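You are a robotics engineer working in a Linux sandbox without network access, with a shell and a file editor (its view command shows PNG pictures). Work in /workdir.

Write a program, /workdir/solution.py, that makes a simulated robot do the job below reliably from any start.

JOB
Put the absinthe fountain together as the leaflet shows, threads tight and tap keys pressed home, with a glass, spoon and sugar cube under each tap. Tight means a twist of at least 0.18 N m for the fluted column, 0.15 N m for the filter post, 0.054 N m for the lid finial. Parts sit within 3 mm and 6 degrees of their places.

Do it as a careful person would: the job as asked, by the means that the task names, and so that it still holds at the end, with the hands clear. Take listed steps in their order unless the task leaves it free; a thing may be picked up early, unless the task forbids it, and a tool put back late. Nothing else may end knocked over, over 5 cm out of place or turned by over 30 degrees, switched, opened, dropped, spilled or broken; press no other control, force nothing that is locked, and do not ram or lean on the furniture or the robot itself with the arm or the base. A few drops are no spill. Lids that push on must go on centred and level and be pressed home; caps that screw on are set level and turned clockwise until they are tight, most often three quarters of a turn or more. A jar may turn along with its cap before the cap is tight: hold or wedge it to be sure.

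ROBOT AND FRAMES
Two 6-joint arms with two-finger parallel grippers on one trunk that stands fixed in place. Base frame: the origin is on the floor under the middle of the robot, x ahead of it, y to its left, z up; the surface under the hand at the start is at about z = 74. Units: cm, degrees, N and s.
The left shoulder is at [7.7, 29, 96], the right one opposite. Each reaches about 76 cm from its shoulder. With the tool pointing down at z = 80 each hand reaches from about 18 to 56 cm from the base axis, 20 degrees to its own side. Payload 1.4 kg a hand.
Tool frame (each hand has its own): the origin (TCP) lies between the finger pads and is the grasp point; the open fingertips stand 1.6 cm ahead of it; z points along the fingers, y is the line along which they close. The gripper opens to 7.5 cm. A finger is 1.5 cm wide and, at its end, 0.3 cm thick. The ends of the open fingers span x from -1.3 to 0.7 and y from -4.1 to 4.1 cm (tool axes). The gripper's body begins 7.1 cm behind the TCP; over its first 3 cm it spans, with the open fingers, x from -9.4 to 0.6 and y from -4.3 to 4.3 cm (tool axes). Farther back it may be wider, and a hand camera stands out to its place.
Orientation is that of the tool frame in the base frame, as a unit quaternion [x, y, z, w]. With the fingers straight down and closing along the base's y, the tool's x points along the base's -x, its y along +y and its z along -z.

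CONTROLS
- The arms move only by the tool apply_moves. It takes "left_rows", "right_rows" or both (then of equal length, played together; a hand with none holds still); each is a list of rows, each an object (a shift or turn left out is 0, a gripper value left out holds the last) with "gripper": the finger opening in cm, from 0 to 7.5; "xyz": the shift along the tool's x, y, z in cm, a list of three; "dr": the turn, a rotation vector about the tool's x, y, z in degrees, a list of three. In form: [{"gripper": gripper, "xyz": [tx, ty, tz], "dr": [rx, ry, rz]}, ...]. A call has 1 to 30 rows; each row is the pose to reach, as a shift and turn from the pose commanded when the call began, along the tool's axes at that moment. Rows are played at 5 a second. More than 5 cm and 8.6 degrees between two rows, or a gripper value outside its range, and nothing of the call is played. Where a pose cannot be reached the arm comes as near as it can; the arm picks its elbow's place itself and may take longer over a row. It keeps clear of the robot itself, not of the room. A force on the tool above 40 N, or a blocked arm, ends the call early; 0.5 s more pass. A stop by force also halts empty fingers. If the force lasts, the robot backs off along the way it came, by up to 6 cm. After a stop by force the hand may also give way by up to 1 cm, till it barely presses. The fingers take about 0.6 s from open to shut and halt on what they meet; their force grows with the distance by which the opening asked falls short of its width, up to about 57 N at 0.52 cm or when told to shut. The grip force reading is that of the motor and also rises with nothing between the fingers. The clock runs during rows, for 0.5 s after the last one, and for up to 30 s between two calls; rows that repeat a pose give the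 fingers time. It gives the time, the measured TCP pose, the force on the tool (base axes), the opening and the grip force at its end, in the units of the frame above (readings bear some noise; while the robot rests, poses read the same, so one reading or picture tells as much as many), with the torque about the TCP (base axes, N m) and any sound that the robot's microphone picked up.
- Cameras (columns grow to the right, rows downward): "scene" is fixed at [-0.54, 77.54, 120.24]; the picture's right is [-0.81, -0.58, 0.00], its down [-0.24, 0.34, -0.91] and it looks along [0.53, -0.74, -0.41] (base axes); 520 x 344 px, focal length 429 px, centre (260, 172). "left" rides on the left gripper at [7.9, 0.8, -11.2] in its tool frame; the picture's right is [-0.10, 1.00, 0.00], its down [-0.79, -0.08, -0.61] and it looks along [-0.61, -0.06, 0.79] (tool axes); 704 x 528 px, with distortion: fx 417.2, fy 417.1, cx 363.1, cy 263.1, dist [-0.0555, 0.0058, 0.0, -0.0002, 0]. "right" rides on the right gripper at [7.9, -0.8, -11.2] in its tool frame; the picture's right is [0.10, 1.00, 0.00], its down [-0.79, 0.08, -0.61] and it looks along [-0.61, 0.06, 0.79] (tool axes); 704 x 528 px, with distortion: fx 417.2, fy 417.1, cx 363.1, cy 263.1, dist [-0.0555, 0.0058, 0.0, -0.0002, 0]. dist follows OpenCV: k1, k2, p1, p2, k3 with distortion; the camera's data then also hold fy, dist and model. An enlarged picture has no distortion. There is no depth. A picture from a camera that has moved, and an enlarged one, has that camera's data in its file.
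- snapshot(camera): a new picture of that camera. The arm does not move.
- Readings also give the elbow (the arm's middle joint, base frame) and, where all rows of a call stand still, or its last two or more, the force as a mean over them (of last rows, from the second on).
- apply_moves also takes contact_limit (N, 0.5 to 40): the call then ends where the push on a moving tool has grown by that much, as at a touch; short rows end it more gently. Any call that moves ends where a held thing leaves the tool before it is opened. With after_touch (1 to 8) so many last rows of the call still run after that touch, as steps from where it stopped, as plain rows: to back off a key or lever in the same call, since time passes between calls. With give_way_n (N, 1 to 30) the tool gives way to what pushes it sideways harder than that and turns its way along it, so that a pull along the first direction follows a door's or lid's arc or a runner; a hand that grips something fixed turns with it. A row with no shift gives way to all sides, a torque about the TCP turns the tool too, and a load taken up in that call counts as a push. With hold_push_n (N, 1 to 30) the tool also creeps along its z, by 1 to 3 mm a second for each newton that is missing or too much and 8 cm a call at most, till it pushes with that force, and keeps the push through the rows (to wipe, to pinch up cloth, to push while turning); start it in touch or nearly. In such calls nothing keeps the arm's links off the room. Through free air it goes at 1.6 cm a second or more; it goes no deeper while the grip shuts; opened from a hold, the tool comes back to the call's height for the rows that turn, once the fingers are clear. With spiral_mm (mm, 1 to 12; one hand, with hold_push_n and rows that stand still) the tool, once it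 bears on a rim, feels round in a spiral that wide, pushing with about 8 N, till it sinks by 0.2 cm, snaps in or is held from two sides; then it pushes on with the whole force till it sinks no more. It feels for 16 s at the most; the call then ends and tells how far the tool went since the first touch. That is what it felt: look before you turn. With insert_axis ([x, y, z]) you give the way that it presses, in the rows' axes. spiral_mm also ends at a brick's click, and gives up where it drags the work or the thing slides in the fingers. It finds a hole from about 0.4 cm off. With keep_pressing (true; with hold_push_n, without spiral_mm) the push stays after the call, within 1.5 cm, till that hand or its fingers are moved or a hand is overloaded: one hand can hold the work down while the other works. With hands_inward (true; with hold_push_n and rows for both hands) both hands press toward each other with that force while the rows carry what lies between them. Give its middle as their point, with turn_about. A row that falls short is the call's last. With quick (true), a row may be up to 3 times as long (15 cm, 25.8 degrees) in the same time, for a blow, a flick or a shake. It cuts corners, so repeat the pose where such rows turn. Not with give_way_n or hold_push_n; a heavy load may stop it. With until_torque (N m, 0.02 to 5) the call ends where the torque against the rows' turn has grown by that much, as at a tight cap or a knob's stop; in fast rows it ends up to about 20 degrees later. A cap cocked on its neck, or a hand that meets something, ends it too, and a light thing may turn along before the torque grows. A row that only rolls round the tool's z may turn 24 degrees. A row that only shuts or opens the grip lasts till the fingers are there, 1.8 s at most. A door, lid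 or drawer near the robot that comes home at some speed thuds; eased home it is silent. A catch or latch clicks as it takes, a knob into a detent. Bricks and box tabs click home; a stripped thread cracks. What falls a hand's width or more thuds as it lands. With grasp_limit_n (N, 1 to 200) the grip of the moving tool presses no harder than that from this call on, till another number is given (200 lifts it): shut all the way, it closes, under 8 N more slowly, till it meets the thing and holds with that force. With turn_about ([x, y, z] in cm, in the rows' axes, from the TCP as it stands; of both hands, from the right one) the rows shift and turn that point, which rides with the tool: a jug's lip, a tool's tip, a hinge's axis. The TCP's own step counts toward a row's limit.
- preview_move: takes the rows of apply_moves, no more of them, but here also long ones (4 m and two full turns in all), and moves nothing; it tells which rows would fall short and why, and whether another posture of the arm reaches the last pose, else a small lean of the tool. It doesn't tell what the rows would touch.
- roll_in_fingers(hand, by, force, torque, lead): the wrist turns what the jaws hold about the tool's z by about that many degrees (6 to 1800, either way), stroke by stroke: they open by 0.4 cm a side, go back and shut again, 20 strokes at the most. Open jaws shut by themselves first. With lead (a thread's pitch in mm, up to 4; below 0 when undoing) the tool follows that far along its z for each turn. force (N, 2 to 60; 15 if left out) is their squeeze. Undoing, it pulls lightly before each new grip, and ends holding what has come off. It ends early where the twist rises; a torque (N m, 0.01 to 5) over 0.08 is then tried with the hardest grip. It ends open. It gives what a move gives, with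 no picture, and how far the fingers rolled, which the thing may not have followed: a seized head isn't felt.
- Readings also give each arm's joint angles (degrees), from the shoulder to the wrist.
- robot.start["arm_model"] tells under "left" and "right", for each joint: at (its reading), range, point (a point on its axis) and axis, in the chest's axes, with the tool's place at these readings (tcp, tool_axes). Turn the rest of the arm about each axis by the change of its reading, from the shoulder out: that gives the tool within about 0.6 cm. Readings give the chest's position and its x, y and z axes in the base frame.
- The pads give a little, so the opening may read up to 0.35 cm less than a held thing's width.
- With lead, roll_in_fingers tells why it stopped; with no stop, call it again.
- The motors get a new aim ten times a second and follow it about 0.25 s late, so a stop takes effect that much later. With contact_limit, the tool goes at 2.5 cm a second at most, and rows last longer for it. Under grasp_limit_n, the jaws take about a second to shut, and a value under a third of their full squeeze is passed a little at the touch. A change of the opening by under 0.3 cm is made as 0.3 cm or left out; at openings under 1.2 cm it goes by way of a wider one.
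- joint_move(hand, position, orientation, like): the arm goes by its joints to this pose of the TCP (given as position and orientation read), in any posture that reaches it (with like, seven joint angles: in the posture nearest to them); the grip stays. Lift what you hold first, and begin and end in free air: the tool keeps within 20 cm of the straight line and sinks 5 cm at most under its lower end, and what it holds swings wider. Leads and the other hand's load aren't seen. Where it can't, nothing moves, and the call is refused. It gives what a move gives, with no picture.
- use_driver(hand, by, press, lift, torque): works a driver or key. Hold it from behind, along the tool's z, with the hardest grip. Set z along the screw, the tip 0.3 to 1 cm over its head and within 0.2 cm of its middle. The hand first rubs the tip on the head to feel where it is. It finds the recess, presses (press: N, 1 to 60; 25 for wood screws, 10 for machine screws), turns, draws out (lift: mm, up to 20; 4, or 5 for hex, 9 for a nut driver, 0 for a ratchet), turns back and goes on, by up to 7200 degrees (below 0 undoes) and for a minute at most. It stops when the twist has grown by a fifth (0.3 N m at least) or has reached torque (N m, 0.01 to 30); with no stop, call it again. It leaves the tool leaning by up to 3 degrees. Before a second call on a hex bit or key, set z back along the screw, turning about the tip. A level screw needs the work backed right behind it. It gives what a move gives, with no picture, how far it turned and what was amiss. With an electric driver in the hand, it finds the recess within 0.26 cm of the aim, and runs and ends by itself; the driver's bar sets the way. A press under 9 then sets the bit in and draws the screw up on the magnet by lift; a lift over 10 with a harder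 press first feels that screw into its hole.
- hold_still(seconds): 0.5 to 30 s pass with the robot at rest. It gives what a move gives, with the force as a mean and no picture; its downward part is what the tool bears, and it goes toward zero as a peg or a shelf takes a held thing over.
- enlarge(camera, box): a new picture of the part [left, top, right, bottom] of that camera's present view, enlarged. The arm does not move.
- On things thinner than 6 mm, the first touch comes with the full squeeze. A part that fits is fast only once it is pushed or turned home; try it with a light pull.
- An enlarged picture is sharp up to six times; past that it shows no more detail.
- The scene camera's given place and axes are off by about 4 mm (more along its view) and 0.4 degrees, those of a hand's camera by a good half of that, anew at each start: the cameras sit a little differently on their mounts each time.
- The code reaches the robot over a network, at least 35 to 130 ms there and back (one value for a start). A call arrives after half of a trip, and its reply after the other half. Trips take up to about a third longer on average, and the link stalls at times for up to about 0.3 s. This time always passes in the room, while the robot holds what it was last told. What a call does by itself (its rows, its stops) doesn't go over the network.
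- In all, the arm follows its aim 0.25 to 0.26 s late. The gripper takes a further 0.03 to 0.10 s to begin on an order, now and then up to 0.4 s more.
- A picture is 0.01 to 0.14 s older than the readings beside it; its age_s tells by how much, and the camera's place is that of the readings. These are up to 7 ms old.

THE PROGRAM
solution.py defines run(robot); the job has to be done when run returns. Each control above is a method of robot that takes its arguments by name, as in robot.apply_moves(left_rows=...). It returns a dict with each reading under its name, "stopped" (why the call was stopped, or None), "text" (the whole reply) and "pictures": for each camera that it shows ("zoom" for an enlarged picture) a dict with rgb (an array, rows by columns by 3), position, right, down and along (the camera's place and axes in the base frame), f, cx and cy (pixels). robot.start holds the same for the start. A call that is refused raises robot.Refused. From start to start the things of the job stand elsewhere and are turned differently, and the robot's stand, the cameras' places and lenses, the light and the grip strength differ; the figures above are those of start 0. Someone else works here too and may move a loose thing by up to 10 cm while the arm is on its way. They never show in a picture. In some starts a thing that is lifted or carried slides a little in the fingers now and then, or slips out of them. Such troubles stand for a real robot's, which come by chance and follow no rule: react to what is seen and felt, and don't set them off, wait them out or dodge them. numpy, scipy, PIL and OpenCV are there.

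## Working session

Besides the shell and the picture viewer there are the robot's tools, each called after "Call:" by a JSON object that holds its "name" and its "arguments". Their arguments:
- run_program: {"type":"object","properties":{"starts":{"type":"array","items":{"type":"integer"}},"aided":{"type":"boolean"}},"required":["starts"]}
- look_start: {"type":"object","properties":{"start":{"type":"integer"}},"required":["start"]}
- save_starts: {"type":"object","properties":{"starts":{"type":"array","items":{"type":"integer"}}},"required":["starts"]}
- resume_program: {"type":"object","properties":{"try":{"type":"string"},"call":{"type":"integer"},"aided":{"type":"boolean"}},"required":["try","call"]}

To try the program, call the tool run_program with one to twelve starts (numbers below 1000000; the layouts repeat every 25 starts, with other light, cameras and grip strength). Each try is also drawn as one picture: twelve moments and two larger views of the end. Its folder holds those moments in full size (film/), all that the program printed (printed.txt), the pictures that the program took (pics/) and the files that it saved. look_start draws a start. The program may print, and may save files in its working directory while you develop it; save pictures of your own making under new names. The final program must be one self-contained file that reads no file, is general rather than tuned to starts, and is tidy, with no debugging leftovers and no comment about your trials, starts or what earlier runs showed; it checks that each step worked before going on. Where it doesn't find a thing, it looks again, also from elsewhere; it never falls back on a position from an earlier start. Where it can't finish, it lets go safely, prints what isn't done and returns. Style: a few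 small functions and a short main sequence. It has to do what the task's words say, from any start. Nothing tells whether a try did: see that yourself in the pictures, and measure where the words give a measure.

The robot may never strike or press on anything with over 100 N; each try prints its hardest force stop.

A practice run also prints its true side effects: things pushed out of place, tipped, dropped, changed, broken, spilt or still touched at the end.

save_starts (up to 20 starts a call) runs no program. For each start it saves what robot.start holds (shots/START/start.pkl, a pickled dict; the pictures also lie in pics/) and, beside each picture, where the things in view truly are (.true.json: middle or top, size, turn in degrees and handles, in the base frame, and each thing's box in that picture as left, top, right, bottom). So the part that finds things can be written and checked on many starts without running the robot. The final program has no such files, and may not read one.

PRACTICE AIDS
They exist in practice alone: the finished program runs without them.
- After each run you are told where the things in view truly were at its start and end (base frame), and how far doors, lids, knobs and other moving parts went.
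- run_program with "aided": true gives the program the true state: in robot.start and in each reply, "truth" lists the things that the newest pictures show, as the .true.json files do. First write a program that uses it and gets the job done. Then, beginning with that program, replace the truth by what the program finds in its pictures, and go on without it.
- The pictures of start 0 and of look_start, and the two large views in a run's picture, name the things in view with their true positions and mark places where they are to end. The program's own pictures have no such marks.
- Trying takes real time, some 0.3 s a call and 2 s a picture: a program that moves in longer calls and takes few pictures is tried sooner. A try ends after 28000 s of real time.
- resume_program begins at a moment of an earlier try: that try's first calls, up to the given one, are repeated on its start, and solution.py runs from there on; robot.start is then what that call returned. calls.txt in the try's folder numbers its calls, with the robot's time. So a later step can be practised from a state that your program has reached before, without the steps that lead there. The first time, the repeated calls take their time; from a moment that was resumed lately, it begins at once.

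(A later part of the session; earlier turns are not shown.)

```bash
cd /workdir; cat src/h_find.py
```

```text
# ---------------------------------------------------------------- finding the things

CELL = 0.2
AREA = np.array([[12.0, -62.0], [90.0, 56.0]])


def table_grid(area, cell, z):
    """The middles of the cells that cover an area of the table, at a height over it."""
    x, y = np.meshgrid(*(np.arange(a, b, cell) for a, b in area.T), indexing="ij")
    return np.stack([x, y, np.full_like(x, TABLE + z)], -1)


def sample(picture, image, points):
    """An image's values where points of the room show in the picture, and whether they show there."""
    seen = apply(inv(picture.pose), points)
    at = picture.project(seen).astype(np.float32)
    shown = (seen[..., 2] > 3) & (cv2.remap(picture.free, at, None, cv2.INTER_NEAREST) > 0)
    return cv2.remap(image, at, None, cv2.INTER_LINEAR), shown


def largest(mask):
    count, labels, stats, _ = cv2.connectedComponentsWithStats(mask.astype(np.uint8))
    return labels == (1 + np.argmax(stats[1:, cv2.CC_STAT_AREA]) if count > 1 else -1)


def marble(picture):
    """The largest green patch."""
    r, g, b = cv2.blur(picture.rgb, (3, 3)).astype(np.float32).transpose(2, 0, 1) + 4
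    green = ((g > 1.1 * r) & (g > 1.04 * b) & (g * g > 1.22 * r * b)).astype(np.uint8)
    patch = largest(cv2.morphologyEx(green, cv2.MORPH_OPEN, np.ones((5, 5))))
    out = np.zeros(green.shape, np.float32)
    if patch.sum() > 1500:
        cv2.fillConvexPoly(out, cv2.convexHull(np.argwhere(patch)[:, ::-1]), 1)
    return out


def find_plinth(world, pictures):
    """Finds the plinth by its colour, and lets its outline give a first idea of the arms' errors."""
    cells, masks = table_grid(AREA, 1, 1.6), [marble(p) for p in pictures]
    green, shown = np.swapaxes([sample(p, m, cells) for p, m in zip(pictures, masks)], 0, 1)
    share = (green * shown).sum(0) / (shown.sum(0) + 2)
    patch = cells[largest(share > 0.45 * share.max())][:, :2]
    if len(patch) < 100:
        raise Failed("found no plinth")
    yaw = heading(np.linalg.eigh(np.cov(patch.T))[1][:, 1])
    plinth = Body(world.belief, "plinth", pose((*patch.mean(0), TABLE), (0, 0, yaw % 180)), [0, 0, 6, 3, 3, 0])
    outline = Shape(box((-15, 15), (-5.5, 5.5), (0, 1.6), 0.5, sharp=False), step=2)
    for picture, mask in sorted(zip(pictures, masks), key=lambda x: -x[1].sum() * x[0].pose[2, 3] ** 2):
        if mask.any():
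            world.recall(picture.postures)
            picture.find_slopes(mask, 2)
            world.measure(picture, plinth, shape=outline, least=0.25)
            picture.slopes = None
    return plinth


def edge_field(image):
    """How clear an edge is at each place, as a vector at twice its normal's angle."""
    gx, gy = (cv2.Sobel(image, cv2.CV_32F, *d) for d in ((0, 1), (1, 0)))
    xx, yy, xy = (np.einsum("ijk,ijk->ij", a, b) for a, b in ((gx, gx), (gy, gy), (gx, gy)))
    return np.dstack([xx - yy, 2 * xy]) / (xx + yy + 0.25)[..., None]


def ramp(value, low, high):
    return np.clip((value - low) / (high - low), 0, 1)


def rest_pose(kind, tilt=0, height=0):
    """A thing tilted by that much, with its middle over the origin and its lowest point at that height."""
    T = pose(turn=(tilt, 0, 0))
    middle = apply(T, SHAPES[kind].middle) * bool(tilt)
    return pose((-middle[0], -middle[1], height - apply(T, SHAPES[kind].cloud)[:, 2].min())) @ T


class TopView:
    """What several pictures agree on, as seen from above at some height over the table."""

    LEVELS = np.array([0.2, 0.8, 1.4, 2.0, 3.0, 4.2, 9.0, 10.5, 12.4])

    def __init__(self, pictures, area):
        self.pictures, self.area, self.layers = pictures, area, {}
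        self.cells = table_grid(area, CELL, 0)[..., :2]
        self.images = [cv2.GaussianBlur(np.log(p.rgb + np.float32(25)), (0, 0), 0.8) - p.camera.grey for p in pictures]
        r, g, b = self.gather(0.9, lambda image: image).transpose(2, 0, 1)
        self.colours = {"warm": ramp(g - b, 0.06, 0.22) * ramp(r - g, 0.5, 0.3) * ramp(r - g, -0.05, 0.04),
                        "green": ramp(g - r, 0.1, 0.4), "red": ramp(r - g, 0.3, 0.6),
                        "white": ramp(np.minimum(r, b) - 0.5 * abs(r - b), 0.05, 0.3),
                        "grey": ramp(abs(g) / 5 + abs(r - g) + abs(g - b), 0.16, 0.1)}

    def gather(self, z, feature):
        """The weighted mean over the pictures of some feature of their views of a level plane."""
        cells = table_grid(self.area, CELL, z)
        total = np.zeros_like(feature(np.zeros(cells.shape, np.float32)))
        weights = np.full(cells.shape[:2], 0.2, np.float32)
        for picture, image in zip(self.pictures, self.images):
            eye = picture.pose[:3, 3]
            part = tuple(slice(*np.clip((eye[k] + np.array([-52, 52]) - self.area[0, k]) / CELL, 0, None).astype(int))
                         for k in (0, 1))
            if min(cells[part].shape[:2]) > 2:
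                values, shown = sample(picture, image, cells[part])
                far = np.linalg.norm(cells[part] - eye, axis=-1)
                weight = np.float32(shown * np.minimum(1, 42 / far) ** 2 * ramp((eye[2] - TABLE - z) / far, 0.35, 0.65))
                total[part] += feature(values) * weight[..., None]
                weights[part] += weight
        return total / weights[..., None]

    def edges(self, z):
        level = self.LEVELS[np.argmin(abs(self.LEVELS - z))]
        if level not in self.layers:
            self.layers[level] = cv2.split(cv2.GaussianBlur(self.gather(level, edge_field), (0, 0), 0.6))
        return self.layers[level]

    def match(self, shape, rest, colour, yaws):
        """For each cell: how well the shape fits there, and at which yaw."""
        points, runs = shape.edges(apply(inv(rest), 500 * UP))
        points, runs = apply(rest, points), runs @ rest[:3, :3].T
        level = (abs(runs[:, 2]) < 0.5) & (abs(points[:, 2:] - self.LEVELS).min(1) < 0.45)
        some = RNG.permutation(np.flatnonzero(level))[:90]
        inner, outer = footprint(apply(rest, shape.cloud))
        best, turn = np.full(self.cells.shape[:2], -9, np.float32), np.zeros(self.cells.shape[:2])
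        for yaw in yaws:
            score = np.zeros_like(best)
            for point, run in zip(apply(spin(yaw), points[some]), runs[some]):
                angle = np.radians(2 * (heading(run) + yaw + 90))
                for field, share in zip(self.edges(point[2]), (np.cos(angle), np.sin(angle))):
                    add_shifted(score, field, point, share / len(some))
            for group, sign in ((inner, 0.5), (outer, -0.5)) if colour else ():
                for point in apply(spin(yaw), group):
                    add_shifted(score, self.colours[colour], point, sign / len(group))
            turn[score > best] = yaw
            best = np.maximum(best, score)
        return best, turn


def add_shifted(total, field, offset, share):
    """Adds to each cell a share of the field's value at that offset from it."""
    steps = [int(round(d / CELL)) for d in offset[:2]]
    here, there = (tuple(slice(max(0, s * d), max(0, n + min(0, s * d))) for d, n in zip(steps, total.shape)) for s in (-1, 1))
    total[here] += np.float32(share) * field[there]


def footprint(cloud):
    """Some points of the table under a cloud's low part, and some just beside it."""
    cloud = cloud[cloud[:, 2] < 5, :2]
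    spots = RNG.uniform(cloud.min(0) - 1.2, cloud.max(0) + 1.2, (1500, 2))
    gaps, spots = cKDTree(cloud).query(spots)[0], np.pad(spots, ((0, 0), (0, 1)))
    return spots[gaps < 0.2][:30], spots[(gaps > 0.55) & (gaps < 1.2)][:30]


# How each kind of thing looks from above: its colour, its yaws, and the tilts and heights at which it rests.
LOOKS = {
    "leaflet": ("white", range(-24, 25, 3), [(0, 0)]), "rack": ("warm", range(0, 360, 6), [(0, 0)]),
    "rest": (None, [], []), "stand": (None, [], []), "spoon": (None, range(0, 360, 5), [(0, 1.5), (0, 0)]),
    "crosspiece": (None, range(0, 180, 3), [(0, 0)]), "gasket": ("red", [0], [(0, 1.4), (0, 0)]),
    "knop": ("green", [0], [(0, 0)]), "sugar": ("white", range(0, 90, 15), [(0, 0)]),
    "bowl": (None, [0], [(0, 0)]), "glass": (None, [0], [(0, 0)]), "saucer": (None, [0], [(0, 0)]),
    "lid": (None, [0], [(0, 0)]), "foot": (None, [0], [(0, 0)]), "post": ("warm", range(0, 360, 10), [(91, 0)]),
    "finial": ("warm", range(0, 360, 20), [(100, 0)]), "key": ("warm", range(0, 360, 15), [(103, 0)]),
    "column": (None, range(0, 360, 6), [(0, 1.8), (0, 0), (90, 0), (90, 1.4)]),
}
# The things, in the order in which they are sought. Those in one group look alike.
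GROUPS = [["leaflet"], ["rack"], ["spoon"] * 2, ["rest"], ["gasket"], ["stand"], ["knop"], ["crosspiece"], ["post"], ["bowl"],
          ["saucer"] * 2, ["sugar"] * 2, ["glass"] * 2, ["finial", "key", "key"], ["foot"], ["lid"], ["column"]]
# Things that are also sought by another that they lie on or under.
HINTS = {"rest": ("spoon", [(0, 2.7, -1.5), (0, -2.7, -1.5)]), "stand": ("gasket", [(0, 0, -1.4)]),
         "column": ("rack", [(7.3, 0, 1.8), (-7.3, 0, 1.8)])}
LOOSE = np.array([0.5, 0.5, 8, 0.5, 0.5, 0.05])


def spread_of(T):
    """How uncertain a resting thing's pose is, when it has just been found."""
    return LOOSE + (lean(T) > 30) * np.array([8, 8, 3, 0, 0, 0.3])


def best_views(pictures, shape, T, count):
    """The pictures that show most of a shape from nearest by."""
    points = apply(T, shape.cloud[::len(shape.cloud) // 40 + 1])
    worth = {p: sample(p, p.free, points[None])[1].mean() ** 2 / norm(p.pose[:3, 3] - points.mean(0)) for p in pictures}
    return [p for p in sorted(pictures, key=worth.get, reverse=True)[:count] if worth[p] > 0.4 * max(worth.values())]


def likeness(world, pictures, shape, T):
    """How well a shape at about T fits the pictures."""
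    A = adjoint(pose(shape.middle) @ moved(inv(T), 0))
    cov, scores = A @ np.diag(np.square(spread_of(T) * 0.7)) @ A.T, []
    for p in best_views(pictures, shape, T, 3):
        blockers = [(t.shape, inv(p.pose) @ t.pose) for t in world.things]
        scores.append(Fit(p, shape, inv(p.pose) @ T, cov, blockers, rounds=2).score)
    return sum(scores) / (len(scores) + 0.2)


def candidates(view, kind, allowed, count):
    """The likeliest poses of a kind of thing, each with its score."""
    (colour, yaws, rests), out = LOOKS[kind], []
    for tilt, height in rests:
        rest = rest_pose(kind, tilt, height)
        scores, turns = view.match(SHAPES[kind], rest, colour, [0] if kind == "column" and not tilt else yaws)
        scores[~allowed] = -9
        least = 0.55 * scores.max()
        for _ in range(count):
            cell = np.unravel_index(np.argmax(scores), scores.shape)
            if scores[cell] < least:
                break
            for yaw in range(0, 360, 30) if kind in ("key", "finial") else [0]:
                out.append((scores[cell], pose((*view.cells[cell], TABLE), (0, 0, turns[cell] + yaw)) @ rest))
            scores[np.linalg.norm(view.cells - view.cells[cell], axis=-1) < 2.5] = -9
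    return out


def free_cells(view, things):
    """The cells that none of the things stands on."""
    taken = np.zeros(view.cells.shape[:2], np.uint8)
    for thing in things:
        points = apply(thing.pose, thing.shape.cloud)
        outline = cv2.convexHull(((points[:, 1::-1] - view.area[0, ::-1]) / CELL).astype(np.int32))
        cv2.fillConvexPoly(taken, outline, 1)
    return cv2.dilate(taken, np.ones((3, 3))) == 0


def seek(world, view, kinds, allowed):
    """The best places for some things, as (kind, pose, likeness)."""
    allowed = allowed & free_cells(view, [t for t in world.things if t.kind != {"spoon": "rest", "gasket": "stand"}.get(kinds[0])])
    options = [(score, kind, T) for kind in set(kinds) for score, T in candidates(view, kind, allowed, len(kinds) + 1)]
    clue, offsets = HINTS.get(kinds[0], (None, []))
    options += [(0.2, kinds[0], t.pose @ pose(p)) for t in world.things if t.kind == clue for p in offsets]
    rated = [(likeness(world, view.pictures, SHAPES[kind], T), score, kind, T) for score, kind, T in options]
    found, wanted = [], list(kinds)
    for fit, score, kind, T in sorted(rated, key=lambda x: -x[0] - 0.5 * x[1]):
        middle = apply(T, SHAPES[kind].middle)
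        if kind in wanted and all(norm(middle - apply(other, SHAPES[k].middle)) > 2 for k, other, _ in found):
            wanted.remove(kind)
            found.append((kind, T, fit))
    return found


def refine(world, pictures, things, count=5):
    """Measures things in the pictures that show them best."""
    views = {thing: best_views(pictures, thing.shape, thing.pose, count) for thing in things}
    for picture in pictures:
        world.recall(picture.postures)
        for thing in things:
            if picture in views[thing]:
                world.measure(picture, thing, 0.4)


def table_top(things):
    """The part of the table that the things stand on."""
    spots = np.concatenate([apply(t.pose, t.shape.cloud[::9]) * (1, 1, 0) for t in things])
    return Hull(np.r_[spots, spots + 200 * UP], 50)


def take_stock(world, pictures):
    """Finds all the things in the survey's pictures, and by them the errors of the arms and cameras."""
    for picture in pictures:
        world.place(picture)
    plinth = world.plinth = find_plinth(world, pictures)
    world.things.append(plinth)
    refine(world, pictures, [plinth], len(pictures))
    cells = table_grid(plinth.position[:2] + [[-20], [20]], 1, 0)
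    for picture in pictures:
        world.place(picture)
    for arm in world.arms:
        samples = [sample(p, p.rgb, cells) for p in pictures if p.camera is arm.camera]
        arm.camera.grey = np.log(np.median(np.concatenate([rgb[shown] for rgb, shown in samples]), 0) + 25).astype(np.float32)
    view = TopView(pictures, AREA)
    table = cv2.dilate(cv2.erode(view.colours["grey"], np.ones((9, 9))), np.ones((71, 71))) > 0.5
    for kinds in GROUPS:
        allowed = table & (view.cells[..., 0] > plinth.position[0]) if kinds == ["leaflet"] else table
        for kind, T, fit in seek(world, view, kinds, allowed):
            thing = Body(world.belief, kind, T, np.zeros(6))
            thing.put(None, T, spread_of(T))
            thing.fit = fit
            world.things.append(thing)
    refine(world, pictures, world.things[1:])
    world.top = table_top(world.things)
```

```bash
cd /workdir; grep -v "^\[[0-9]*\]   see" runs/019_start2/log.txt | cut -c1-170 | awk 'NR>0' | head -220
```

```text
[3] travel right to [ 24. -42. 103.] miss [0.01 0.14 0.08] 0.5deg
[4] travel left to [ 44.   4. 100.] miss [0.07 0.04 0.03] 0.1deg
[6] travel left to [ 28.  -4. 100.] miss [-0.03  0.04 -0.04] 0.1deg
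[8] travel left to [ 20.   4. 100.] miss [-0.11  0.12 -0.04] 0.6deg
[10] travel left to [ 36.  14. 106.] miss [-0.05 -0.08  0.14] 0.2deg
[12] travel left to [ 44.  28. 100.] miss [ 0.04  0.   -0.1 ] 0.3deg
[14] travel left to [ 48.  28. 104.] miss [ 0.04  0.01 -0.08] 0.2deg
[16] travel left to [ 44.  28. 100.] miss [0.13 0.1  0.02] 0.5deg
[18] travel left to [ 36.  28. 100.] miss [-0.03 -0.12  0.08] 0.4deg
[21] travel left to [ 20.  36. 100.] miss [-0.02  0.01  0.05] 0.3deg
[23] travel left to [ 32.  44. 100.] miss [-0.05  0.07 -0.09] 0.3deg
[25] travel left to [ 24.  42. 103.] miss [-0.    0.07  0.02] 0.3deg
[26] travel right to [ 44.  -4. 100.] miss [ 0.1  -0.18 -0.08] 0.4deg
[28] travel right to [ 28.   4. 100.] miss [ 0.06 -0.08 -0.15] 0.1deg
[30] travel right to [ 20.  -4. 100.] miss [-0.01  0.07  0.09] 0.4deg
[32] travel right to [ 36. -14. 106.] miss [ 0.04 -0.04  0.27] 0.4deg
[34] travel right to [ 44. -28. 100.] miss [-0.13 -0.1  -0.28] 0.8deg
[36] travel right to [ 48. -28. 104.] miss [ 0.13  0.02 -0.01] 0.3deg
[38] travel right to [ 44. -28. 100.] miss [ 0.06 -0.09  0.09] 0.4deg
[40] travel right to [ 36. -28. 100.] miss [ 0.06  0.2  -0.01] 0.3deg
[43] travel right to [ 20. -36. 100.] miss [-0.14 -0.08  0.  ] 0.2deg
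[45] travel right to [ 32. -44. 100.] miss [-0.12 -0.04 -0.12] 0.5deg
[47] CHECKPOINT stock
[47] plan_move foot right fit pitch 55 merit -0.0 to goal
[48] travel left to [48.02 26.88 93.51] miss [ 0.02  0.17 -0.01] 0.6deg
[49] travel right to [37.33 20.23 80.22] miss [ 0.25 -0.16  0.09] 0.2deg
[51] slide right miss [-0.09 -0.03 -0.17] 0.1deg (1.0,) F[-1.3 -3.   0.5]
[53] slide right miss [-0.    0.07 -0.04] 0.1deg (1.0,) F[-2.9 -3.8  0.8]
[54] grip right (0, 25) -> 2.53 23.3N
[55] slide right miss [-0.1  -0.08 -0.33] 0.5deg (0.5,) F[-0.5 -0.4 -3. ]
[57] travel right to [48.39  1.9  82.25] miss [-0.16 -0.07  0.11] 0.3deg
[60] slide right miss [ 0.05 -0.04  0.06] 0.1deg (1.0,) F[-11.2  -6.   -0.6]
[61] slide right miss [ 0.08 -0.05  0.09] 0.2deg (1.0,) F[-1.3 -2.7 -1.8]
[62] slide right miss [-0.05  0.05  0.  ] 0.2deg (1.0,) F[-4.9 -4.3 -0.3]
[63] slide right miss [0.05 0.01 0.08] 0.2deg (1.0,) F[-3.  -3.  -4.2]
[64] slide right miss [-0.05 -0.02 -0.08] 0.2deg (1.0,) F[-1.7 -0.7 -0.4]
[66] align [-0.18 -0.01  0.01 -0.   -0.07 -0.05]
[67] slide right miss [-0.04 -0.07 -0.01] 0.2deg (0.25, 0) F[-0.5 -0.7 -0.6]
[67] lower to 2.70 () got 2.68 lateral [-0.01 -0.09]
[68] slide right miss [-0.1  -0.1   0.02] 0.2deg (0.4, 0.7) F[-9.  -7.7  1. ]
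[68] lower to 0.00 (0.7, 0.4) got 0.02 lateral [-0.06 -0.13]
[70] grip right (3.4299999999999997,) -> 3.44 0.0N
[71] slide right miss [ 0.08 -0.02 -0.11] 0.1deg (0.7,) F[ 3.6  2.1 -1.2]
[73] carry foot score 0.60 off [ 0.12  0.12 -0.   -0.04  0.04  0.11]
[74] CHECKPOINT foot
[74] plan_move column left fit pitch 44 merit -0.2 to goal
[75] travel right to [44.81 -8.91 84.15] miss [-0.17  0.12 -0.04] 0.3deg
[77] travel left to [26.99 31.83 89.56] miss [ 0.04 -0.07  0.05] 0.5deg
[80] slide left miss [-0.17 -0.05 -0.22] 0.5deg (1.0,) F[-1.5 -0.2  1.1]
[81] slide left miss [ 0.02 -0.04  0.02] 0.3deg (1.0,) F[ 0.1 -0.7 -0.8]
[83] slide left miss [-0.07  0.01  0.  ] 0.3deg (1.0,) F[ 0.6 -0.4  0.7]
[84] grip left (0, 30) -> 2.73 25.3N
[85] slide left miss [ 0.03  0.03 -0.  ] 0.3deg (0.5,) F[ 1.7 -1.9 -6.6]
[87] travel left to [48.33  2.57 89.96] miss [-0.06  0.26 -0.09] 0.2deg
[90] slide left miss [-0.07 -0.04 -0.11] 0.2deg (1.0,) F[-8.3  6.2 -3.7]
[91] slide left miss [ 0.06 -0.1   0.15] 0.3deg (1.0,) F[ 0.7 -0.7 -2.8]
[92] slide left miss [0.06 0.04 0.08] 0.2deg (1.0,) F[ 0.9 -0.7 -0.7]
[93] slide left miss [0.04 0.01 0.08] 0.1deg (1.0,) F[ 0.1 -0.5 -2.3]
[94] slide left miss [0.04 0.01 0.08] 0.1deg (1.0,) F[ 0.2 -1.1 -1.7]
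[96] align [-0.02  0.06  0.04 -0.03 -0.05  0.07]
[97] slide left miss [0.   0.09 0.23] 0.2deg (0.25, 0) F[ 5.5 -4.1  0.5]
[97] lower to 0.50 () got 0.73 lateral [-0.   -0.12]
[98] slide left miss [-0.    0.1   0.18] 0.1deg (0.4, 0.7) F[-1.1  1.   1. ]
[98] lower to 0.50 (0.7, 0.4) got 0.68 lateral [-0.01 -0.11]
[100] grip left (3.63,) -> 3.63 0.1N
[101] slide left miss [ 0.19 -0.08  0.15] 0.6deg (0.7,) F[ 2.5 -0.7 -0.5]
[103] carry column score 0.62 off [-0.11  0.14  0.    0.06  0.01  0.74]
[104] CHECKPOINT column
[104] strokes left 44.000000000000014 [306 168]
[105] travel right to [ 42.79 -16.39  85.31] miss [ 0.06 -0.05  0.  ] 0.5deg
[106] travel left to [46.31  0.55 92.14] miss [ 0.09  0.03 -0.03] 0.2deg
[109] slide left miss [-0.1  -0.1  -0.05] 0.2deg (1.0,) F[-0.7  0.8  0.5]
[111] slide left miss [0.06 0.   0.03] 0.1deg (1.0,) F[ 1.  -0.1  1.9]
[114] stroke 138 Tz 0.00 h 0.690
[117] stroke 276 Tz 0.00 h 0.626
[120] stroke 414 Tz 0.10 h 0.568
[123] stroke 552 Tz 0.05 h 0.532
[126] stroke 690 Tz 0.03 h 0.430
[129] stroke 828 Tz 0.05 h 0.415
[132] stroke 966 Tz 0.03 h 0.347
[135] stroke 1104 Tz 0.01 h 0.303
[138] stroke 1242 Tz -0.01 h 0.284
[141] stroke 1380 Tz 0.00 h 0.200
[144] stroke 1518 Tz 0.47 h 0.230
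[147] stroke 1656 Tz 0.31 h 0.231
[150] stroke 1794 Tz 0.10 h 0.240
[153] stroke 1932 Tz 0.28 h 0.220
[154] slide left miss [-0.12 -0.17  0.13] 0.3deg (0.7,) F[-1.3  0.8 -1.6]
[155] CHECKPOINT columntight
[155] plan_move knop right fit pitch 55 merit -0.0 to goal
[156] travel left to [ 42.35  11.81 100.89] miss [-0.21 -0.19 -0.16] 0.9deg
[157] travel right to [28.69 10.43 79.35] miss [ 0.1  -0.04  0.  ] 0.3deg
[159] slide right miss [-0.05 -0.01 -0.06] 0.2deg (1.0,) F[-0.8 -1.7  1.7]
[161] slide right miss [-0.03  0.01  0.04] 0.3deg (1.0,) F[-0.4 -2.3  0.8]
[162] grip right (0, 15) -> 3.10 11.1N
[163] slide right miss [-0.05 -0.09 -0.15] 0.1deg (0.5,) F[-0.5 -0.1 -1.2]
[165] travel right to [48.34  1.94 97.93] miss [-0.01 -0.05 -0.09] 0.2deg
[168] slide right miss [ 0.03 -0.18 -0.19] 0.4deg (1.0,) F[2.2 1.3 0.8]
[169] slide right miss [-0.12  0.06 -0.15] 0.2deg (1.0,) F[-0.1 -1.2 -1.6]
[170] slide right miss [-0.08  0.04  0.02] 0.2deg (1.0,) F[-1.1 -1.2 -1.1]
[171] slide right miss [ 0.   -0.06 -0.17] 0.2deg (1.0,) F[ 2.5  2.2 -0.2]
[172] slide right miss [ 0.04 -0.01  0.02] 0.1deg (1.0,) F[ 1.1  1.5 -0.5]
[174] align [ 0.07 -0.07  0.11  0.03  0.03  0.04]
[175] slide right miss [-0.   -0.03  0.22] 0.2deg (0.25, 0) F[8.3 5.8 2.3]
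[175] lower to 6.30 () got 6.52 lateral [ 0.01 -0.03]
[176] slide right miss [-0.09  0.03  0.11] 0.1deg (0.4, 0.7) F[1.7 0.8 2.2]
[176] lower to 0.00 (0.7, 0.4) got 0.11 lateral [-0.1  -0.01]
[178] grip right (4.0,) -> 4.00 0.1N
[179] slide right miss [0.31 0.05 0.25] 0.6deg (0.7,) F[ 3.4  1.3 -0.3]
[181] carry knop score 0.66 off [ 0.52  0.42 -0.    0.02  0.03  0.06]
[182] CHECKPOINT knop
[182] plan_move crosspiece left fit pitch 55 merit -0.4 to goal
[183] travel right to [ 42.13  -7.39 100.66] miss [-0.09  0.16  0.15] 0.3deg
[184] travel left to [28.92 -4.   80.5 ] miss [-0.03  0.16 -0.12] 0.5deg
[186] slide left miss [-0.13  0.13 -0.11] 0.3deg (1.0,) F[-1.3  1.3  0.4]
[188] slide left miss [-0.11  0.07 -0.13] 0.5deg (1.0,) F[-1.   1.6  1.3]
[189] slide left miss [ 0.02  0.06 -0.1 ] 0.2deg (1.0,) F[-0.1  0.5 -1.6]
[190] grip left (0, 40) -> 3.29 36.0N
[191] slide left miss [-0.49  0.61 -0.74] 1.6deg (0.5,) F[-1.8  2.8 -2.8]
[193] travel left to [48.65  3.04 98.99] miss [-0.11  0.01 -0.22] 0.9deg
[196] slide left miss [ 0.04  0.04 -0.53] 0.9deg (1.0,) F[-0.1 -0.5 -3.7]
[197] slide left miss [-0.03  0.01  0.07] 0.3deg (1.0,) F[ 1.1 -0.4 -1.7]
[200] slide left miss [-0.1  -0.06 -0.1 ] 0.2deg (1.0,) F[-0.9  0.3 -2.4]
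[201] slide left miss [0.06 0.01 0.32] 0.4deg (1.0,) F[-3.   0.7 -3.1]
[202] slide left miss [-0.07  0.02 -0.38] 0.3deg (1.0,) F[ 3.5 -0.8 -1. ]
[203] slide left miss [ 0.04 -0.03  0.32] 0.4deg (1.0,) F[-1.8  1.5 -2.7]
[204] slide left miss [0.09 0.01 0.15] 0.4deg (1.0,) F[-1.2  1.1 -4.2]
[207] slide left miss [-0.14  0.01  0.03] 0.3deg (1.0,) F[ 0.  -0.4 -2.4]
[208] slide left miss [ 0.04 -0.02  0.08] 0.3deg (1.0,) F[ 1.4 -2.  -0.9]
[209] slide left miss [-0.02 -0.01  0.3 ] 0.1deg (1.0,) F[-2.4  1.4 -2.8]
[210] slide left miss [0.02 0.02 0.33] 0.4deg (1.0,) F[ 0.6 -0.4 -1.6]
[211] slide left miss [-0.04  0.01 -0.29] 0.2deg (1.0,) F[ 1.2 -0.9 -0.7]
[214] slide left miss [-0.04 -0.02 -0.12] 0.1deg (1.0,) F[-11.5   5.   -6.5]
[215] slide left miss [-0.04 -0.01 -0.09] 0.1deg (1.0,) F[-1.3  0.3 -2.6]
[216] slide left miss [ 0.07 -0.04  0.11] 0.3deg (1.0,) F[-2.7  0.7 -3.7]
[217] slide left miss [-0.06  0.04  0.08] 0.2deg (1.0,) F[-1.9  0.9 -3.3]
[218] slide left miss [ 0.01 -0.02  0.14] 0.1deg (1.0,) F[-0.7  0.8 -2.5]
[220] align [-0.02  0.04  0.13 -0.02 -0.02  0.17]
[221] slide left miss [ 0.03 -0.04  0.18] 0.2deg (0.25, 0) F[ 2.9 -1.1 -1.4]
[221] lower to 4.70 () got 4.88 lateral [-0.04 -0.04]
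[222] slide left miss [0.04 0.09 0.06] 0.3deg (0.4, 0.7) F[ 2.3 -0.3 -0.1]
[222] lower to 0.00 (0.7, 0.4) got 0.06 lateral [ 0.1  -0.05]
[224] grip left (4.19,) -> 4.19 0.1N
[225] slide left miss [ 0.42 -0.38  1.15] 2.4deg (0.7,) F[-11.2   2.2  -4.7]
[227] carry crosspiece score 0.60 off [-0.01 -0.05  0.44  0.03 -0.02  0.04]
[228] CHECKPOINT crosspiece
[228] plan_move gasket right fit pitch 51 merit -0.7 to goal
[229] travel left to [ 40.19   9.83 100.8 ] miss [ 0.07 -0.08  0.42] 0.6deg
[230] travel right to [34.53 -4.67 80.22] miss [ 0.2  -0.07 -0.09] 0.4deg
[232] slide right miss [-0.05 -0.02 -0.05] 0.4deg (1.0,) F[-1.7 -1.7 -0.1]
[234] slide right miss [-0.11  0.02 -0.03] 0.3deg (1.0,) F[ 0.1 -0.4  1.6]
[235] grip right (0, 6) -> 3.55 6.9N
[236] slide right miss [0.05 0.07 0.08] 0.3deg (0.5,) F[-0.6 -0.5 -0.9]
[238] travel right to [48.49  1.91 97.56] miss [0.02 0.01 0.01] 0.2deg
[241] slide right miss [ 0.05 -0.15 -0.19] 0.4deg (1.0,) F[3.  2.3 0.6]
[242] slide right miss [ 0.01 -0.05 -0.03] 0.2deg (1.0,) F[ 0.5 -0.4 -1.2]
[243] slide right miss [-0.05  0.08 -0.06] 0.2deg (1.0,) F[-2.3 -1.7 -1.8]
[244] slide right miss [-0.06  0.1  -0.04] 0.2deg (1.0,) F[-0.8 -0.8 -0.7]
[245] slide right miss [-0.09  0.08 -0.03] 0.2deg (1.0,) F[1.3 1.8 1.6]
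[248] slide right miss [ 0.08 -0.05  0.06] 0.3deg (1.0,) F[10.5  7.9  3. ]
[249] slide right miss [-0.06 -0.04 -0.02] 0.2deg (1.0,) F[6.9 4.1 2.9]
[250] slide right miss [-0.04  0.03  0.1 ] 0.1deg (1.0,) F[-2.1 -1.1 -1.3]
[251] slide right miss [-0.03 -0.03  0.05] 0.1deg (1.0,) F[-4.2 -1.5 -1.4]
[252] slide right miss [-0.03 -0.03  0.07] 0.2deg (1.0,) F[-1.9 -0.6 -1.6]
[254] align [-0.02  0.    0.21 -0.03 -0.03  0.09]
[255] slide right miss [-0.02 -0.08  0.1 ] 0.2deg (0.25, 0) F[-0.5  0.1  1. ]
[255] lower to 1.70 () got 1.80 lateral [-0.02 -0.08]
[256] slide right miss [-0.03 -0.02  0.07] 0.2deg (0.4, 0.7) F[-0.8 -0.6  2.4]
[256] lower to 0.00 (0.7, 0.4) got 0.07 lateral [-0.04 -0.02]
[258] grip right (4.45,) -> 4.46 0.1N
[259] slide right miss [-0.09  0.1   0.09] 0.1deg (0.7,) F[ 1.7  1.8 -0.5]
[261] carry gasket score 0.85 off [-0.04 -0.07 -0.    0.01  0.03  0.15]
[262] CHECKPOINT gasket
[262] plan_move bowl left fit pitch 36 merit -0.0 to goal
[263] travel right to [ 47.91  -9.5  100.61] miss [ 0.03 -0.05 -0.08] 0.2deg
[264] travel left to [62.36 25.74 86.03] miss [0.07 0.02 0.16] 0.3deg
[267] slide left miss [0.03 0.13 0.24] 0.3deg (1.0,) F[-0.5  0.5  0.1]
[269] slide left miss [ 0.01 -0.06  0.07] 0.2deg (1.0,) F[3.  0.4 0.2]
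[270] grip left (0, 25) -> 0.54 24.8N
[271] slide left miss [-0.99  0.01 -1.78] 3.2deg (0.5,) F[ 1.4  0.3 -4.2]
[273] travel left to [ 46.23  -1.02 104.79] miss [-0.27 -0.03 -0.21] 0.7deg
[276] slide left miss [-0.17  0.02 -0.18] 0.4deg (1.0,) F[-7.4  4.5 -6. ]
[277] slide left miss [-0.09  0.02 -0.03] 0.3deg (1.0,) F[-2.1  1.9 -2.3]
[278] slide left miss [-0.06  0.02  0.04] 0.2deg (1.0,) F[-0.2  0.4 -1. ]
[279] slide left miss [-0.01 -0.01  0.07] 0.2deg (1.0,) F[-2.1  1.4 -1.7]
[280] slide left miss [-0.02  0.01  0.08] 0.1deg (1.0,) F[-0.3 -0.1 -3. ]
[282] align [-0.19 -0.13  0.01 -0.01 -0.04  0.09]
[283] slide left miss [-0.06  0.04 -0.19] 0.2deg (0.25, 0) F[-0.2  0.5 -2.8]
[283] lower to 1.20 () got 1.00 lateral [-0.08 -0.01]
[284] slide left miss [-0.    0.04  0.17] 0.1deg (0.4, 0.7) F[ 1.  -1.   3.2]
[284] lower to 0.00 (0.7, 0.4) got 0.16 lateral [-0.04  0.02]
[286] grip left (1.44,) -> 1.44 0.0N
[287] slide left miss [ 0.56 -0.38  1.43] 3.3deg (0.7,) F[-1.6  0.7 -0.9]
[289] carry bowl score 0.84 off [-0.05 -0.08 -0.    0.04  0.07  0.14]
[290] CHECKPOINT bowl
```

```bash
cd /workdir; grep -E "lower|align|CHECK|stroke|carry|FAILED|TEXT|grip " runs/019_start10/log.txt | cut -c1-150 | head -120; ls runs/019_start10/ov | tail -12
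```

```text
[47] CHECKPOINT stock
[55] grip left (0, 25) -> 2.52 23.0N
[70] align [ 0.06  0.04  0.11  0.01  0.05 -0.02]
[71] lower to 2.70 () got 2.85 lateral [-0.   -0.03]
[72] lower to 0.00 (0.7, 0.4) got 0.05 lateral [-0.1   0.03]
[74] grip left (3.38,) -> 3.40 0.1N
[77] carry foot score 0.62 off [ 0.13 -0.02  0.    0.05  0.05  0.12]
[78] CHECKPOINT foot
[85] grip right (0, 30) -> 2.74 28.3N
[102] align [-0.07  0.21 -0.12 -0.01 -0.01  0.02]
[103] lower to 0.50 () got 1.12 lateral [-0.28  0.1 ]
[113] align [ 0.03 -0.07 -0.    0.05 -0.   -0.06]
[114] lower to 0.50 () got 1.17 lateral [-0.32  0.16]
[130] align [ 0.03 -0.07  0.19  0.02  0.    0.04]
[131] lower to 0.50 () got 1.14 lateral [-0.15  0.15]
[137] align [ 0.09  0.06  0.1  -0.04  0.02  0.  ]
[138] lower to 0.50 () got 0.73 lateral [-0.15  0.01]
[139] lower to 0.50 (0.7, 0.4) got 0.54 lateral [-0.04 -0.07]
[141] grip right (3.64,) -> 3.63 0.1N
[144] carry column score 0.58 off [-0.01  0.01 -0.    0.05  0.    0.8 ]
[145] CHECKPOINT column
[145] strokes right 44.000000000000014 [360 222]
[156] stroke 138 Tz 0.08 h 0.678
[159] stroke 276 Tz 0.01 h 0.679
[162] stroke 414 Tz 0.03 h 0.614
[165] stroke 552 Tz 0.09 h 0.558
[168] stroke 690 Tz 0.03 h 0.520
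[171] stroke 828 Tz 0.02 h 0.463
[174] stroke 966 Tz 0.09 h 0.437
[177] stroke 1104 Tz 0.03 h 0.402
[180] stroke 1242 Tz 0.02 h 0.347
[183] stroke 1380 Tz 0.01 h 0.323
[186] stroke 1518 Tz 0.31 h 0.283
[189] stroke 1656 Tz 0.62 h 0.278
[192] stroke 1794 Tz 0.40 h 0.268
[195] stroke 1932 Tz 0.35 h 0.274
[197] CHECKPOINT columntight
[204] grip right (0, 15) -> 3.03 16.3N
[228] align [ 0.06 -0.07 -0.13 -0.   -0.02  0.01]
[229] lower to 6.30 () got 6.34 lateral [-0.05 -0.08]
[230] lower to 0.00 (0.7, 0.4) got 0.08 lateral [-0.08  0.  ]
[232] grip right (3.9299999999999997,) -> 3.96 0.1N
[235] carry knop score 0.70 off [ 0.08 -0.1  -0.   -0.04 -0.03  0.05]
[236] CHECKPOINT knop
[236] travel FAILED found no free way
[237] travel FAILED found no free way
[238] travel FAILED found no free way
[246] grip left (0, 40) -> 3.33 34.2N
[262] align [ 0.06 -0.11  0.01 -0.01 -0.03 -0.13]
[263] lower to 4.70 () got 5.32 lateral [-0.03 -0.06]
[265] align [-0.14  0.52  0.01 -0.03 -0.02  0.11]
[266] lower to 4.70 () got 5.35 lateral [ 0.09 -0.04]
[277] align [ 0.03 -0.05 -0.06  0.03 -0.   -0.02]
[278] lower to 4.70 () got 5.34 lateral [-0.03 -0.03]
[292] align [-0.1  -0.15 -0.05  0.   -0.02  0.01]
[293] lower to 4.70 () got 5.34 lateral [-0.04  0.  ]
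[295] align [-0.12  0.25 -0.01 -0.06 -0.04  0.16]
[296] lower to 4.70 () got 5.21 lateral [-0.1  -0.11]
[316] align [-0.16  0.06  0.04  0.02 -0.02  0.2 ]
[317] lower to 4.70 () got 5.37 lateral [0.01 0.  ]
[323] align [-0.07 -0.32  0.15  0.04 -0.01  0.02]
[324] lower to 4.70 () got 5.35 lateral [-0.05  0.02]
[325] carry FAILED the crosspiece does not go in
    carry(w,m)
  File "/workdir/src/m_hands.py", line 117, in carry
0298.jpg
0298.pkl
0304.jpg
0304.pkl
0310.jpg
0310.pkl
0316.jpg
0316.pkl
0319.jpg
0319.pkl
0323.jpg
0323.pkl
```

```bash
cd /workdir; sed -n '/^\[246\]/,/^\[296\]/p' runs/019_start10/log.txt | cut -c1-150; cat tools/mont.py; ls runs/019_start10/ov | tr '\n' ' '
```

```text
[246] grip left (0, 40) -> 3.33 34.2N
[247] slide left miss [-0.28  0.42 -0.77] 1.4deg (0.5,) F[ 0.7 -0.2 -3. ]
[248]   see left crosspiece 0.51 n=297 shift [0.04 0.05 0.05] turn 0.2
[249] travel left to [46.92 -2.39 99.17] miss [-0.19  0.08 -0.11] 0.7deg
[250]   see left column 0.64 n=21 shift [ 0.06 -0.   -0.02] turn 0.0
[250]   see left crosspiece 0.73 n=134 shift [-0.    0.01  0.03] turn 0.6
[251] slide left miss [ 0.03  0.12 -0.11] 0.5deg (1.0,) F[-4.2  2.1 -3.7]
[252] slide left miss [-0.03  0.09 -0.23] 0.4deg (1.0,) F[-6.   3.4 -4.2]
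[253] slide left miss [ 0.09 -0.    0.26] 0.4deg (1.0,) F[-2.8  1.  -3.1]
[254] slide left miss [ 0.05  0.02 -0.17] 0.2deg (1.0,) F[-8.   5.2 -6.1]
[255] slide left miss [-0.02 -0.01  0.34] 0.3deg (1.0,) F[ 1.  -0.5 -1.7]
[256]   see left column 0.86 n=14 shift [-0.02  0.    0.  ] turn 0.0
[256]   see left crosspiece 0.73 n=116 shift [ 0.  0. -0.] turn 0.1
[257] slide left miss [-0.1  -0.01 -0.44] 0.4deg (1.0,) F[-6.7  4.4 -4.7]
[258] slide left miss [ 0.16 -0.05  0.5 ] 0.6deg (1.0,) F[-3.7  1.3 -3.5]
[259] slide left miss [-0.08  0.05 -0.36] 0.5deg (1.0,) F[ 4.5 -2.6  0.2]
[260] slide left miss [ 0.01 -0.01  0.17] 0.2deg (1.0,) F[-1.3  0.1 -3.5]
[261] slide left miss [ 0.04 -0.02 -0.13] 0.1deg (1.0,) F[ 1.2 -0.9 -0.4]
[262]   see left column 0.86 n=12 shift [ 0.02  0.   -0.  ] turn 0.0
[262]   see left crosspiece 0.73 n=140 shift [ 0.    0.01 -0.  ] turn 0.0
[262] align [ 0.06 -0.11  0.01 -0.01 -0.03 -0.13]
[263] slide left miss [ 0.03 -0.01  0.61] 0.8deg (0.25, 0) F[ 4.1 -1.8  1.3]
[263] lower to 4.70 () got 5.32 lateral [-0.03 -0.06]
[264] slide left miss [ 0.02 -0.01  0.05] 0.4deg (0.4,) F[-3.9  2.  -2.1]
[265]   see left column 0.85 n=13 shift [ 0.02  0.   -0.  ] turn 0.0
[265]   see left crosspiece 0.73 n=128 shift [ 0.    0.02 -0.02] turn 0.2
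[265] align [-0.14  0.52  0.01 -0.03 -0.02  0.11]
[266] slide left miss [0.01 0.11 0.65] 0.5deg (0.25, 0) F[ 2.8 -1.7  2. ]
[266] lower to 4.70 () got 5.35 lateral [ 0.09 -0.04]
[267] slide left miss [ 0.05 -0.04 -0.01] 0.1deg (0.4,) F[-6.2  3.1 -5.5]
[268]   see left column 0.86 n=13 shift [-0.03 -0.    0.  ] turn 0.0
[268]   see left crosspiece 0.72 n=135 shift [ 0.   -0.    0.01] turn 0.2
[269] slide left miss [-0.06  0.02 -0.  ] 0.3deg (1.0,) F[-1.7  0.7 -2.4]
[270] slide left miss [-0.06  0.02 -0.01] 0.3deg (1.0,) F[ 1.9 -0.3 -1.2]
[271] slide left miss [-0.05  0.02 -0.01] 0.2deg (1.0,) F[-0.1 -0.4 -2.9]
[272] slide left miss [-0.05  0.02 -0.01] 0.2deg (1.0,) F[-0.1  0.  -1.9]
[273] slide left miss [-0.05  0.01 -0.29] 0.3deg (1.0,) F[15.  -8.3  3.3]
[274]   see left column 0.77 n=14 shift [ 0.03  0.   -0.01] turn 0.0
[274]   see left crosspiece 0.73 n=147 shift [-0. -0.  0.] turn 0.1
[275] slide left miss [-0.01 -0.01  0.11] 0.2deg (1.0,) F[-3.6  2.  -3.4]
[276] slide left miss [ 0.    0.02 -0.02] 0.1deg (1.0,) F[ 1.6 -1.7 -0.9]
[277]   see left column 0.86 n=13 shift [-0.  0.  0.] turn 0.0
[277]   see left crosspiece 0.72 n=135 shift [-0.    0.    0.01] turn 0.0
[277] align [ 0.03 -0.05 -0.06  0.03 -0.   -0.02]
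[278] slide left miss [ 0.01 -0.01  0.63] 0.5deg (0.25, 0) F[ 3.8 -2.8  1.7]
[278] lower to 4.70 () got 5.34 lateral [-0.03 -0.03]
[279] slide left miss [ 0.15 -0.12  0.26] 0.6deg (0.4,) F[ 9.3 -5.   1.9]
[280]   see left column 0.86 n=14 shift [ 0.02  0.   -0.  ] turn 0.0
[280]   see left crosspiece 0.73 n=113 shift [ 0.    0.02 -0.03] turn 0.4
[281] slide left miss [-0.13  0.17 -0.22] 0.9deg (1.0,) F[-2.4  1.  -3.6]
[282] slide left miss [ 0.05  0.06 -0.29] 0.2deg (1.0,) F[ 1.  -0.5 -1.5]
[283] slide left miss [ 0.04 -0.04 -0.09] 0.1deg (1.0,) F[ 0.1  0.2 -3.2]
[284] slide left miss [ 0.05 -0.04 -0.07] 0.3deg (1.0,) F[ 4.9 -2.4 -1.6]
[285] slide left miss [ 0.04 -0.12  0.4 ] 0.4deg (1.0,) F[-0.4 -0.6 -2.1]
[286]   see left column 0.86 n=15 shift [-0.09 -0.01  0.01] turn 0.1
[286]   see left crosspiece 0.73 n=108 shift [-0.    0.01 -0.04] turn 0.2
[287] slide left miss [-0.11  0.06 -0.27] 0.2deg (1.0,) F[15.4 -8.2  3.7]
[288] slide left miss [-0.01  0.01  0.12] 0.2deg (1.0,) F[-3.6  1.7 -2.9]
[289] slide left miss [-0.01 -0.   -0.22] 0.3deg (1.0,) F[ 2.6 -1.6 -0.7]
[290] slide left miss [ 0.08 -0.03  0.06] 0.3deg (1.0,) F[ 3.4 -2.7  0.6]
[291] slide left miss [0.03 0.01 0.02] 0.1deg (1.0,) F[ 1.9 -1.1 -0.7]
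[292]   see left column 0.86 n=13 shift [ 0.03  0.   -0.  ] turn 0.0
[292]   see left crosspiece 0.72 n=135 shift [-0.   -0.01  0.01] turn 0.3
[292] align [-0.1  -0.15 -0.05  0.   -0.02  0.01]
[293] slide left miss [-0.01 -0.03  0.64] 0.3deg (0.25, 0) F[ 5.6 -2.4  2.4]
[293] lower to 4.70 () got 5.34 lateral [-0.04  0.  ]
[294] slide left miss [ 0.06 -0.04  0.1 ] 0.3deg (0.4,) F[-4.2  2.8 -4.1]
[295]   see left column 0.80 n=14 shift [ 0.03  0.   -0.  ] turn 0.0
[295]   see left crosspiece 0.73 n=124 shift [-0.    0.01 -0.  ] turn 0.0
[295] align [-0.12  0.25 -0.01 -0.06 -0.04  0.16]
[296] slide left miss [ 0.09 -0.06  0.5 ] 0.7deg (0.25, 0) F[ 4.2 -2.7  0.9]
import sys, cv2, numpy as np
# usage: mont.py out cols scale files...
out, cols, sc = sys.argv[1], int(sys.argv[2]), float(sys.argv[3])
ims=[]
for f in sys.argv[4:]:
    im=cv2.imread(f)
    im=cv2.resize(im,None,fx=sc,fy=sc,interpolation=cv2.INTER_CUBIC if sc>1 else cv2.INTER_AREA)
    cv2.putText(im,f.split('/')[-1][:-4],(3,12),0,0.4,(0,255,255),1)
    ims.append(im)
h=max(i.shape[0] for i in ims); w=max(i.shape[1] for i in ims)
rows=(len(ims)+cols-1)//cols
M=np.zeros((rows*h,cols*w,3),np.uint8)
for k,i in enumerate(ims):
    M[k//cols*h:k//cols*h+i.shape[0],k%cols*w:k%cols*w+i.shape[1]]=i
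cv2.imwrite(out,M)
0050.jpg 0050.pkl 0051.jpg 0051.pkl 0053.jpg 0053.pkl 0057.jpg 0057.pkl 0059.jpg 0059.pkl 0060.jpg 0060.pkl 0066.jpg 0066.pkl 0067.jpg 0067.pkl 0069.jpg 0069.pkl 0070.jpg 0070.pkl 0076.jpg 0076.pkl 0077.jpg 0077.pkl 0081.jpg 0081.pkl 0083.jpg 0083.pkl 0087.jpg 0087.pkl 0089.jpg 0089.pkl 0090.jpg 0090.pkl 0096.jpg 0096.pkl 0097.jpg 0097.pkl 0101.jpg 0101.pkl 0102.jpg 0102.pkl 0105.jpg 0105.pkl 0106.jpg 0106.pkl 0112.jpg 0112.pkl 0113.jpg 0113.pkl 0116.jpg 0116.pkl 0117.jpg 0117.pkl 0123.jpg 0123.pkl 0124.jpg 0124.pkl 0129.jpg 0129.pkl 0130.jpg 0130.pkl 0133.jpg 0133.pkl 0134.jpg 0134.pkl 0136.jpg 0136.pkl 0137.jpg 0137.pkl 0143.jpg 0143.pkl 0144.jpg 0144.pkl 0148.jpg 0148.pkl 0149.jpg 0149.pkl 0152.jpg 0152.pkl 0156.jpg 0156.pkl 0159.jpg 0159.pkl 0162.jpg 0162.pkl 0165.jpg 0165.pkl 0168.jpg 0168.pkl 0171.jpg 0171.pkl 0174.jpg 0174.pkl 0177.jpg 0177.pkl 0180.jpg 0180.pkl 0183.jpg 0183.pkl 0186.jpg 0186.pkl 0189.jpg 0189.pkl 0192.jpg 0192.pkl 0195.jpg 0195.pkl 0200.jpg 0200.pkl 0202.jpg 0202.pkl 0206.jpg 0206.pkl 0208.jpg 0208.pkl 0209.jpg 0209.pkl 0215.jpg 0215.pkl 0216.jpg 0216.pkl 0222.jpg 0222.pkl 0223.jpg 0223.pkl 0227.jpg 0227.pkl 0228.jpg 0228.pkl 0234.jpg 0234.pkl 0235.jpg 0235.pkl 0242.jpg 0242.pkl 0244.jpg 0244.pkl 0248.jpg 0248.pkl 0250.jpg 0250.pkl 0256.jpg 0256.pkl 0262.jpg 0262.pkl 0265.jpg 0265.pkl 0268.jpg 0268.pkl 0274.jpg 0274.pkl 0277.jpg 0277.pkl 0280.jpg 0280.pkl 0286.jpg 0286.pkl 0292.jpg 0292.pkl 0295.jpg 0295.pkl 0298.jpg 0298.pkl 0304.jpg 0304.pkl 0310.jpg 0310.pkl 0316.jpg 0316.pkl 0319.jpg 0319.pkl 0323.jpg 0323.pkl 
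```

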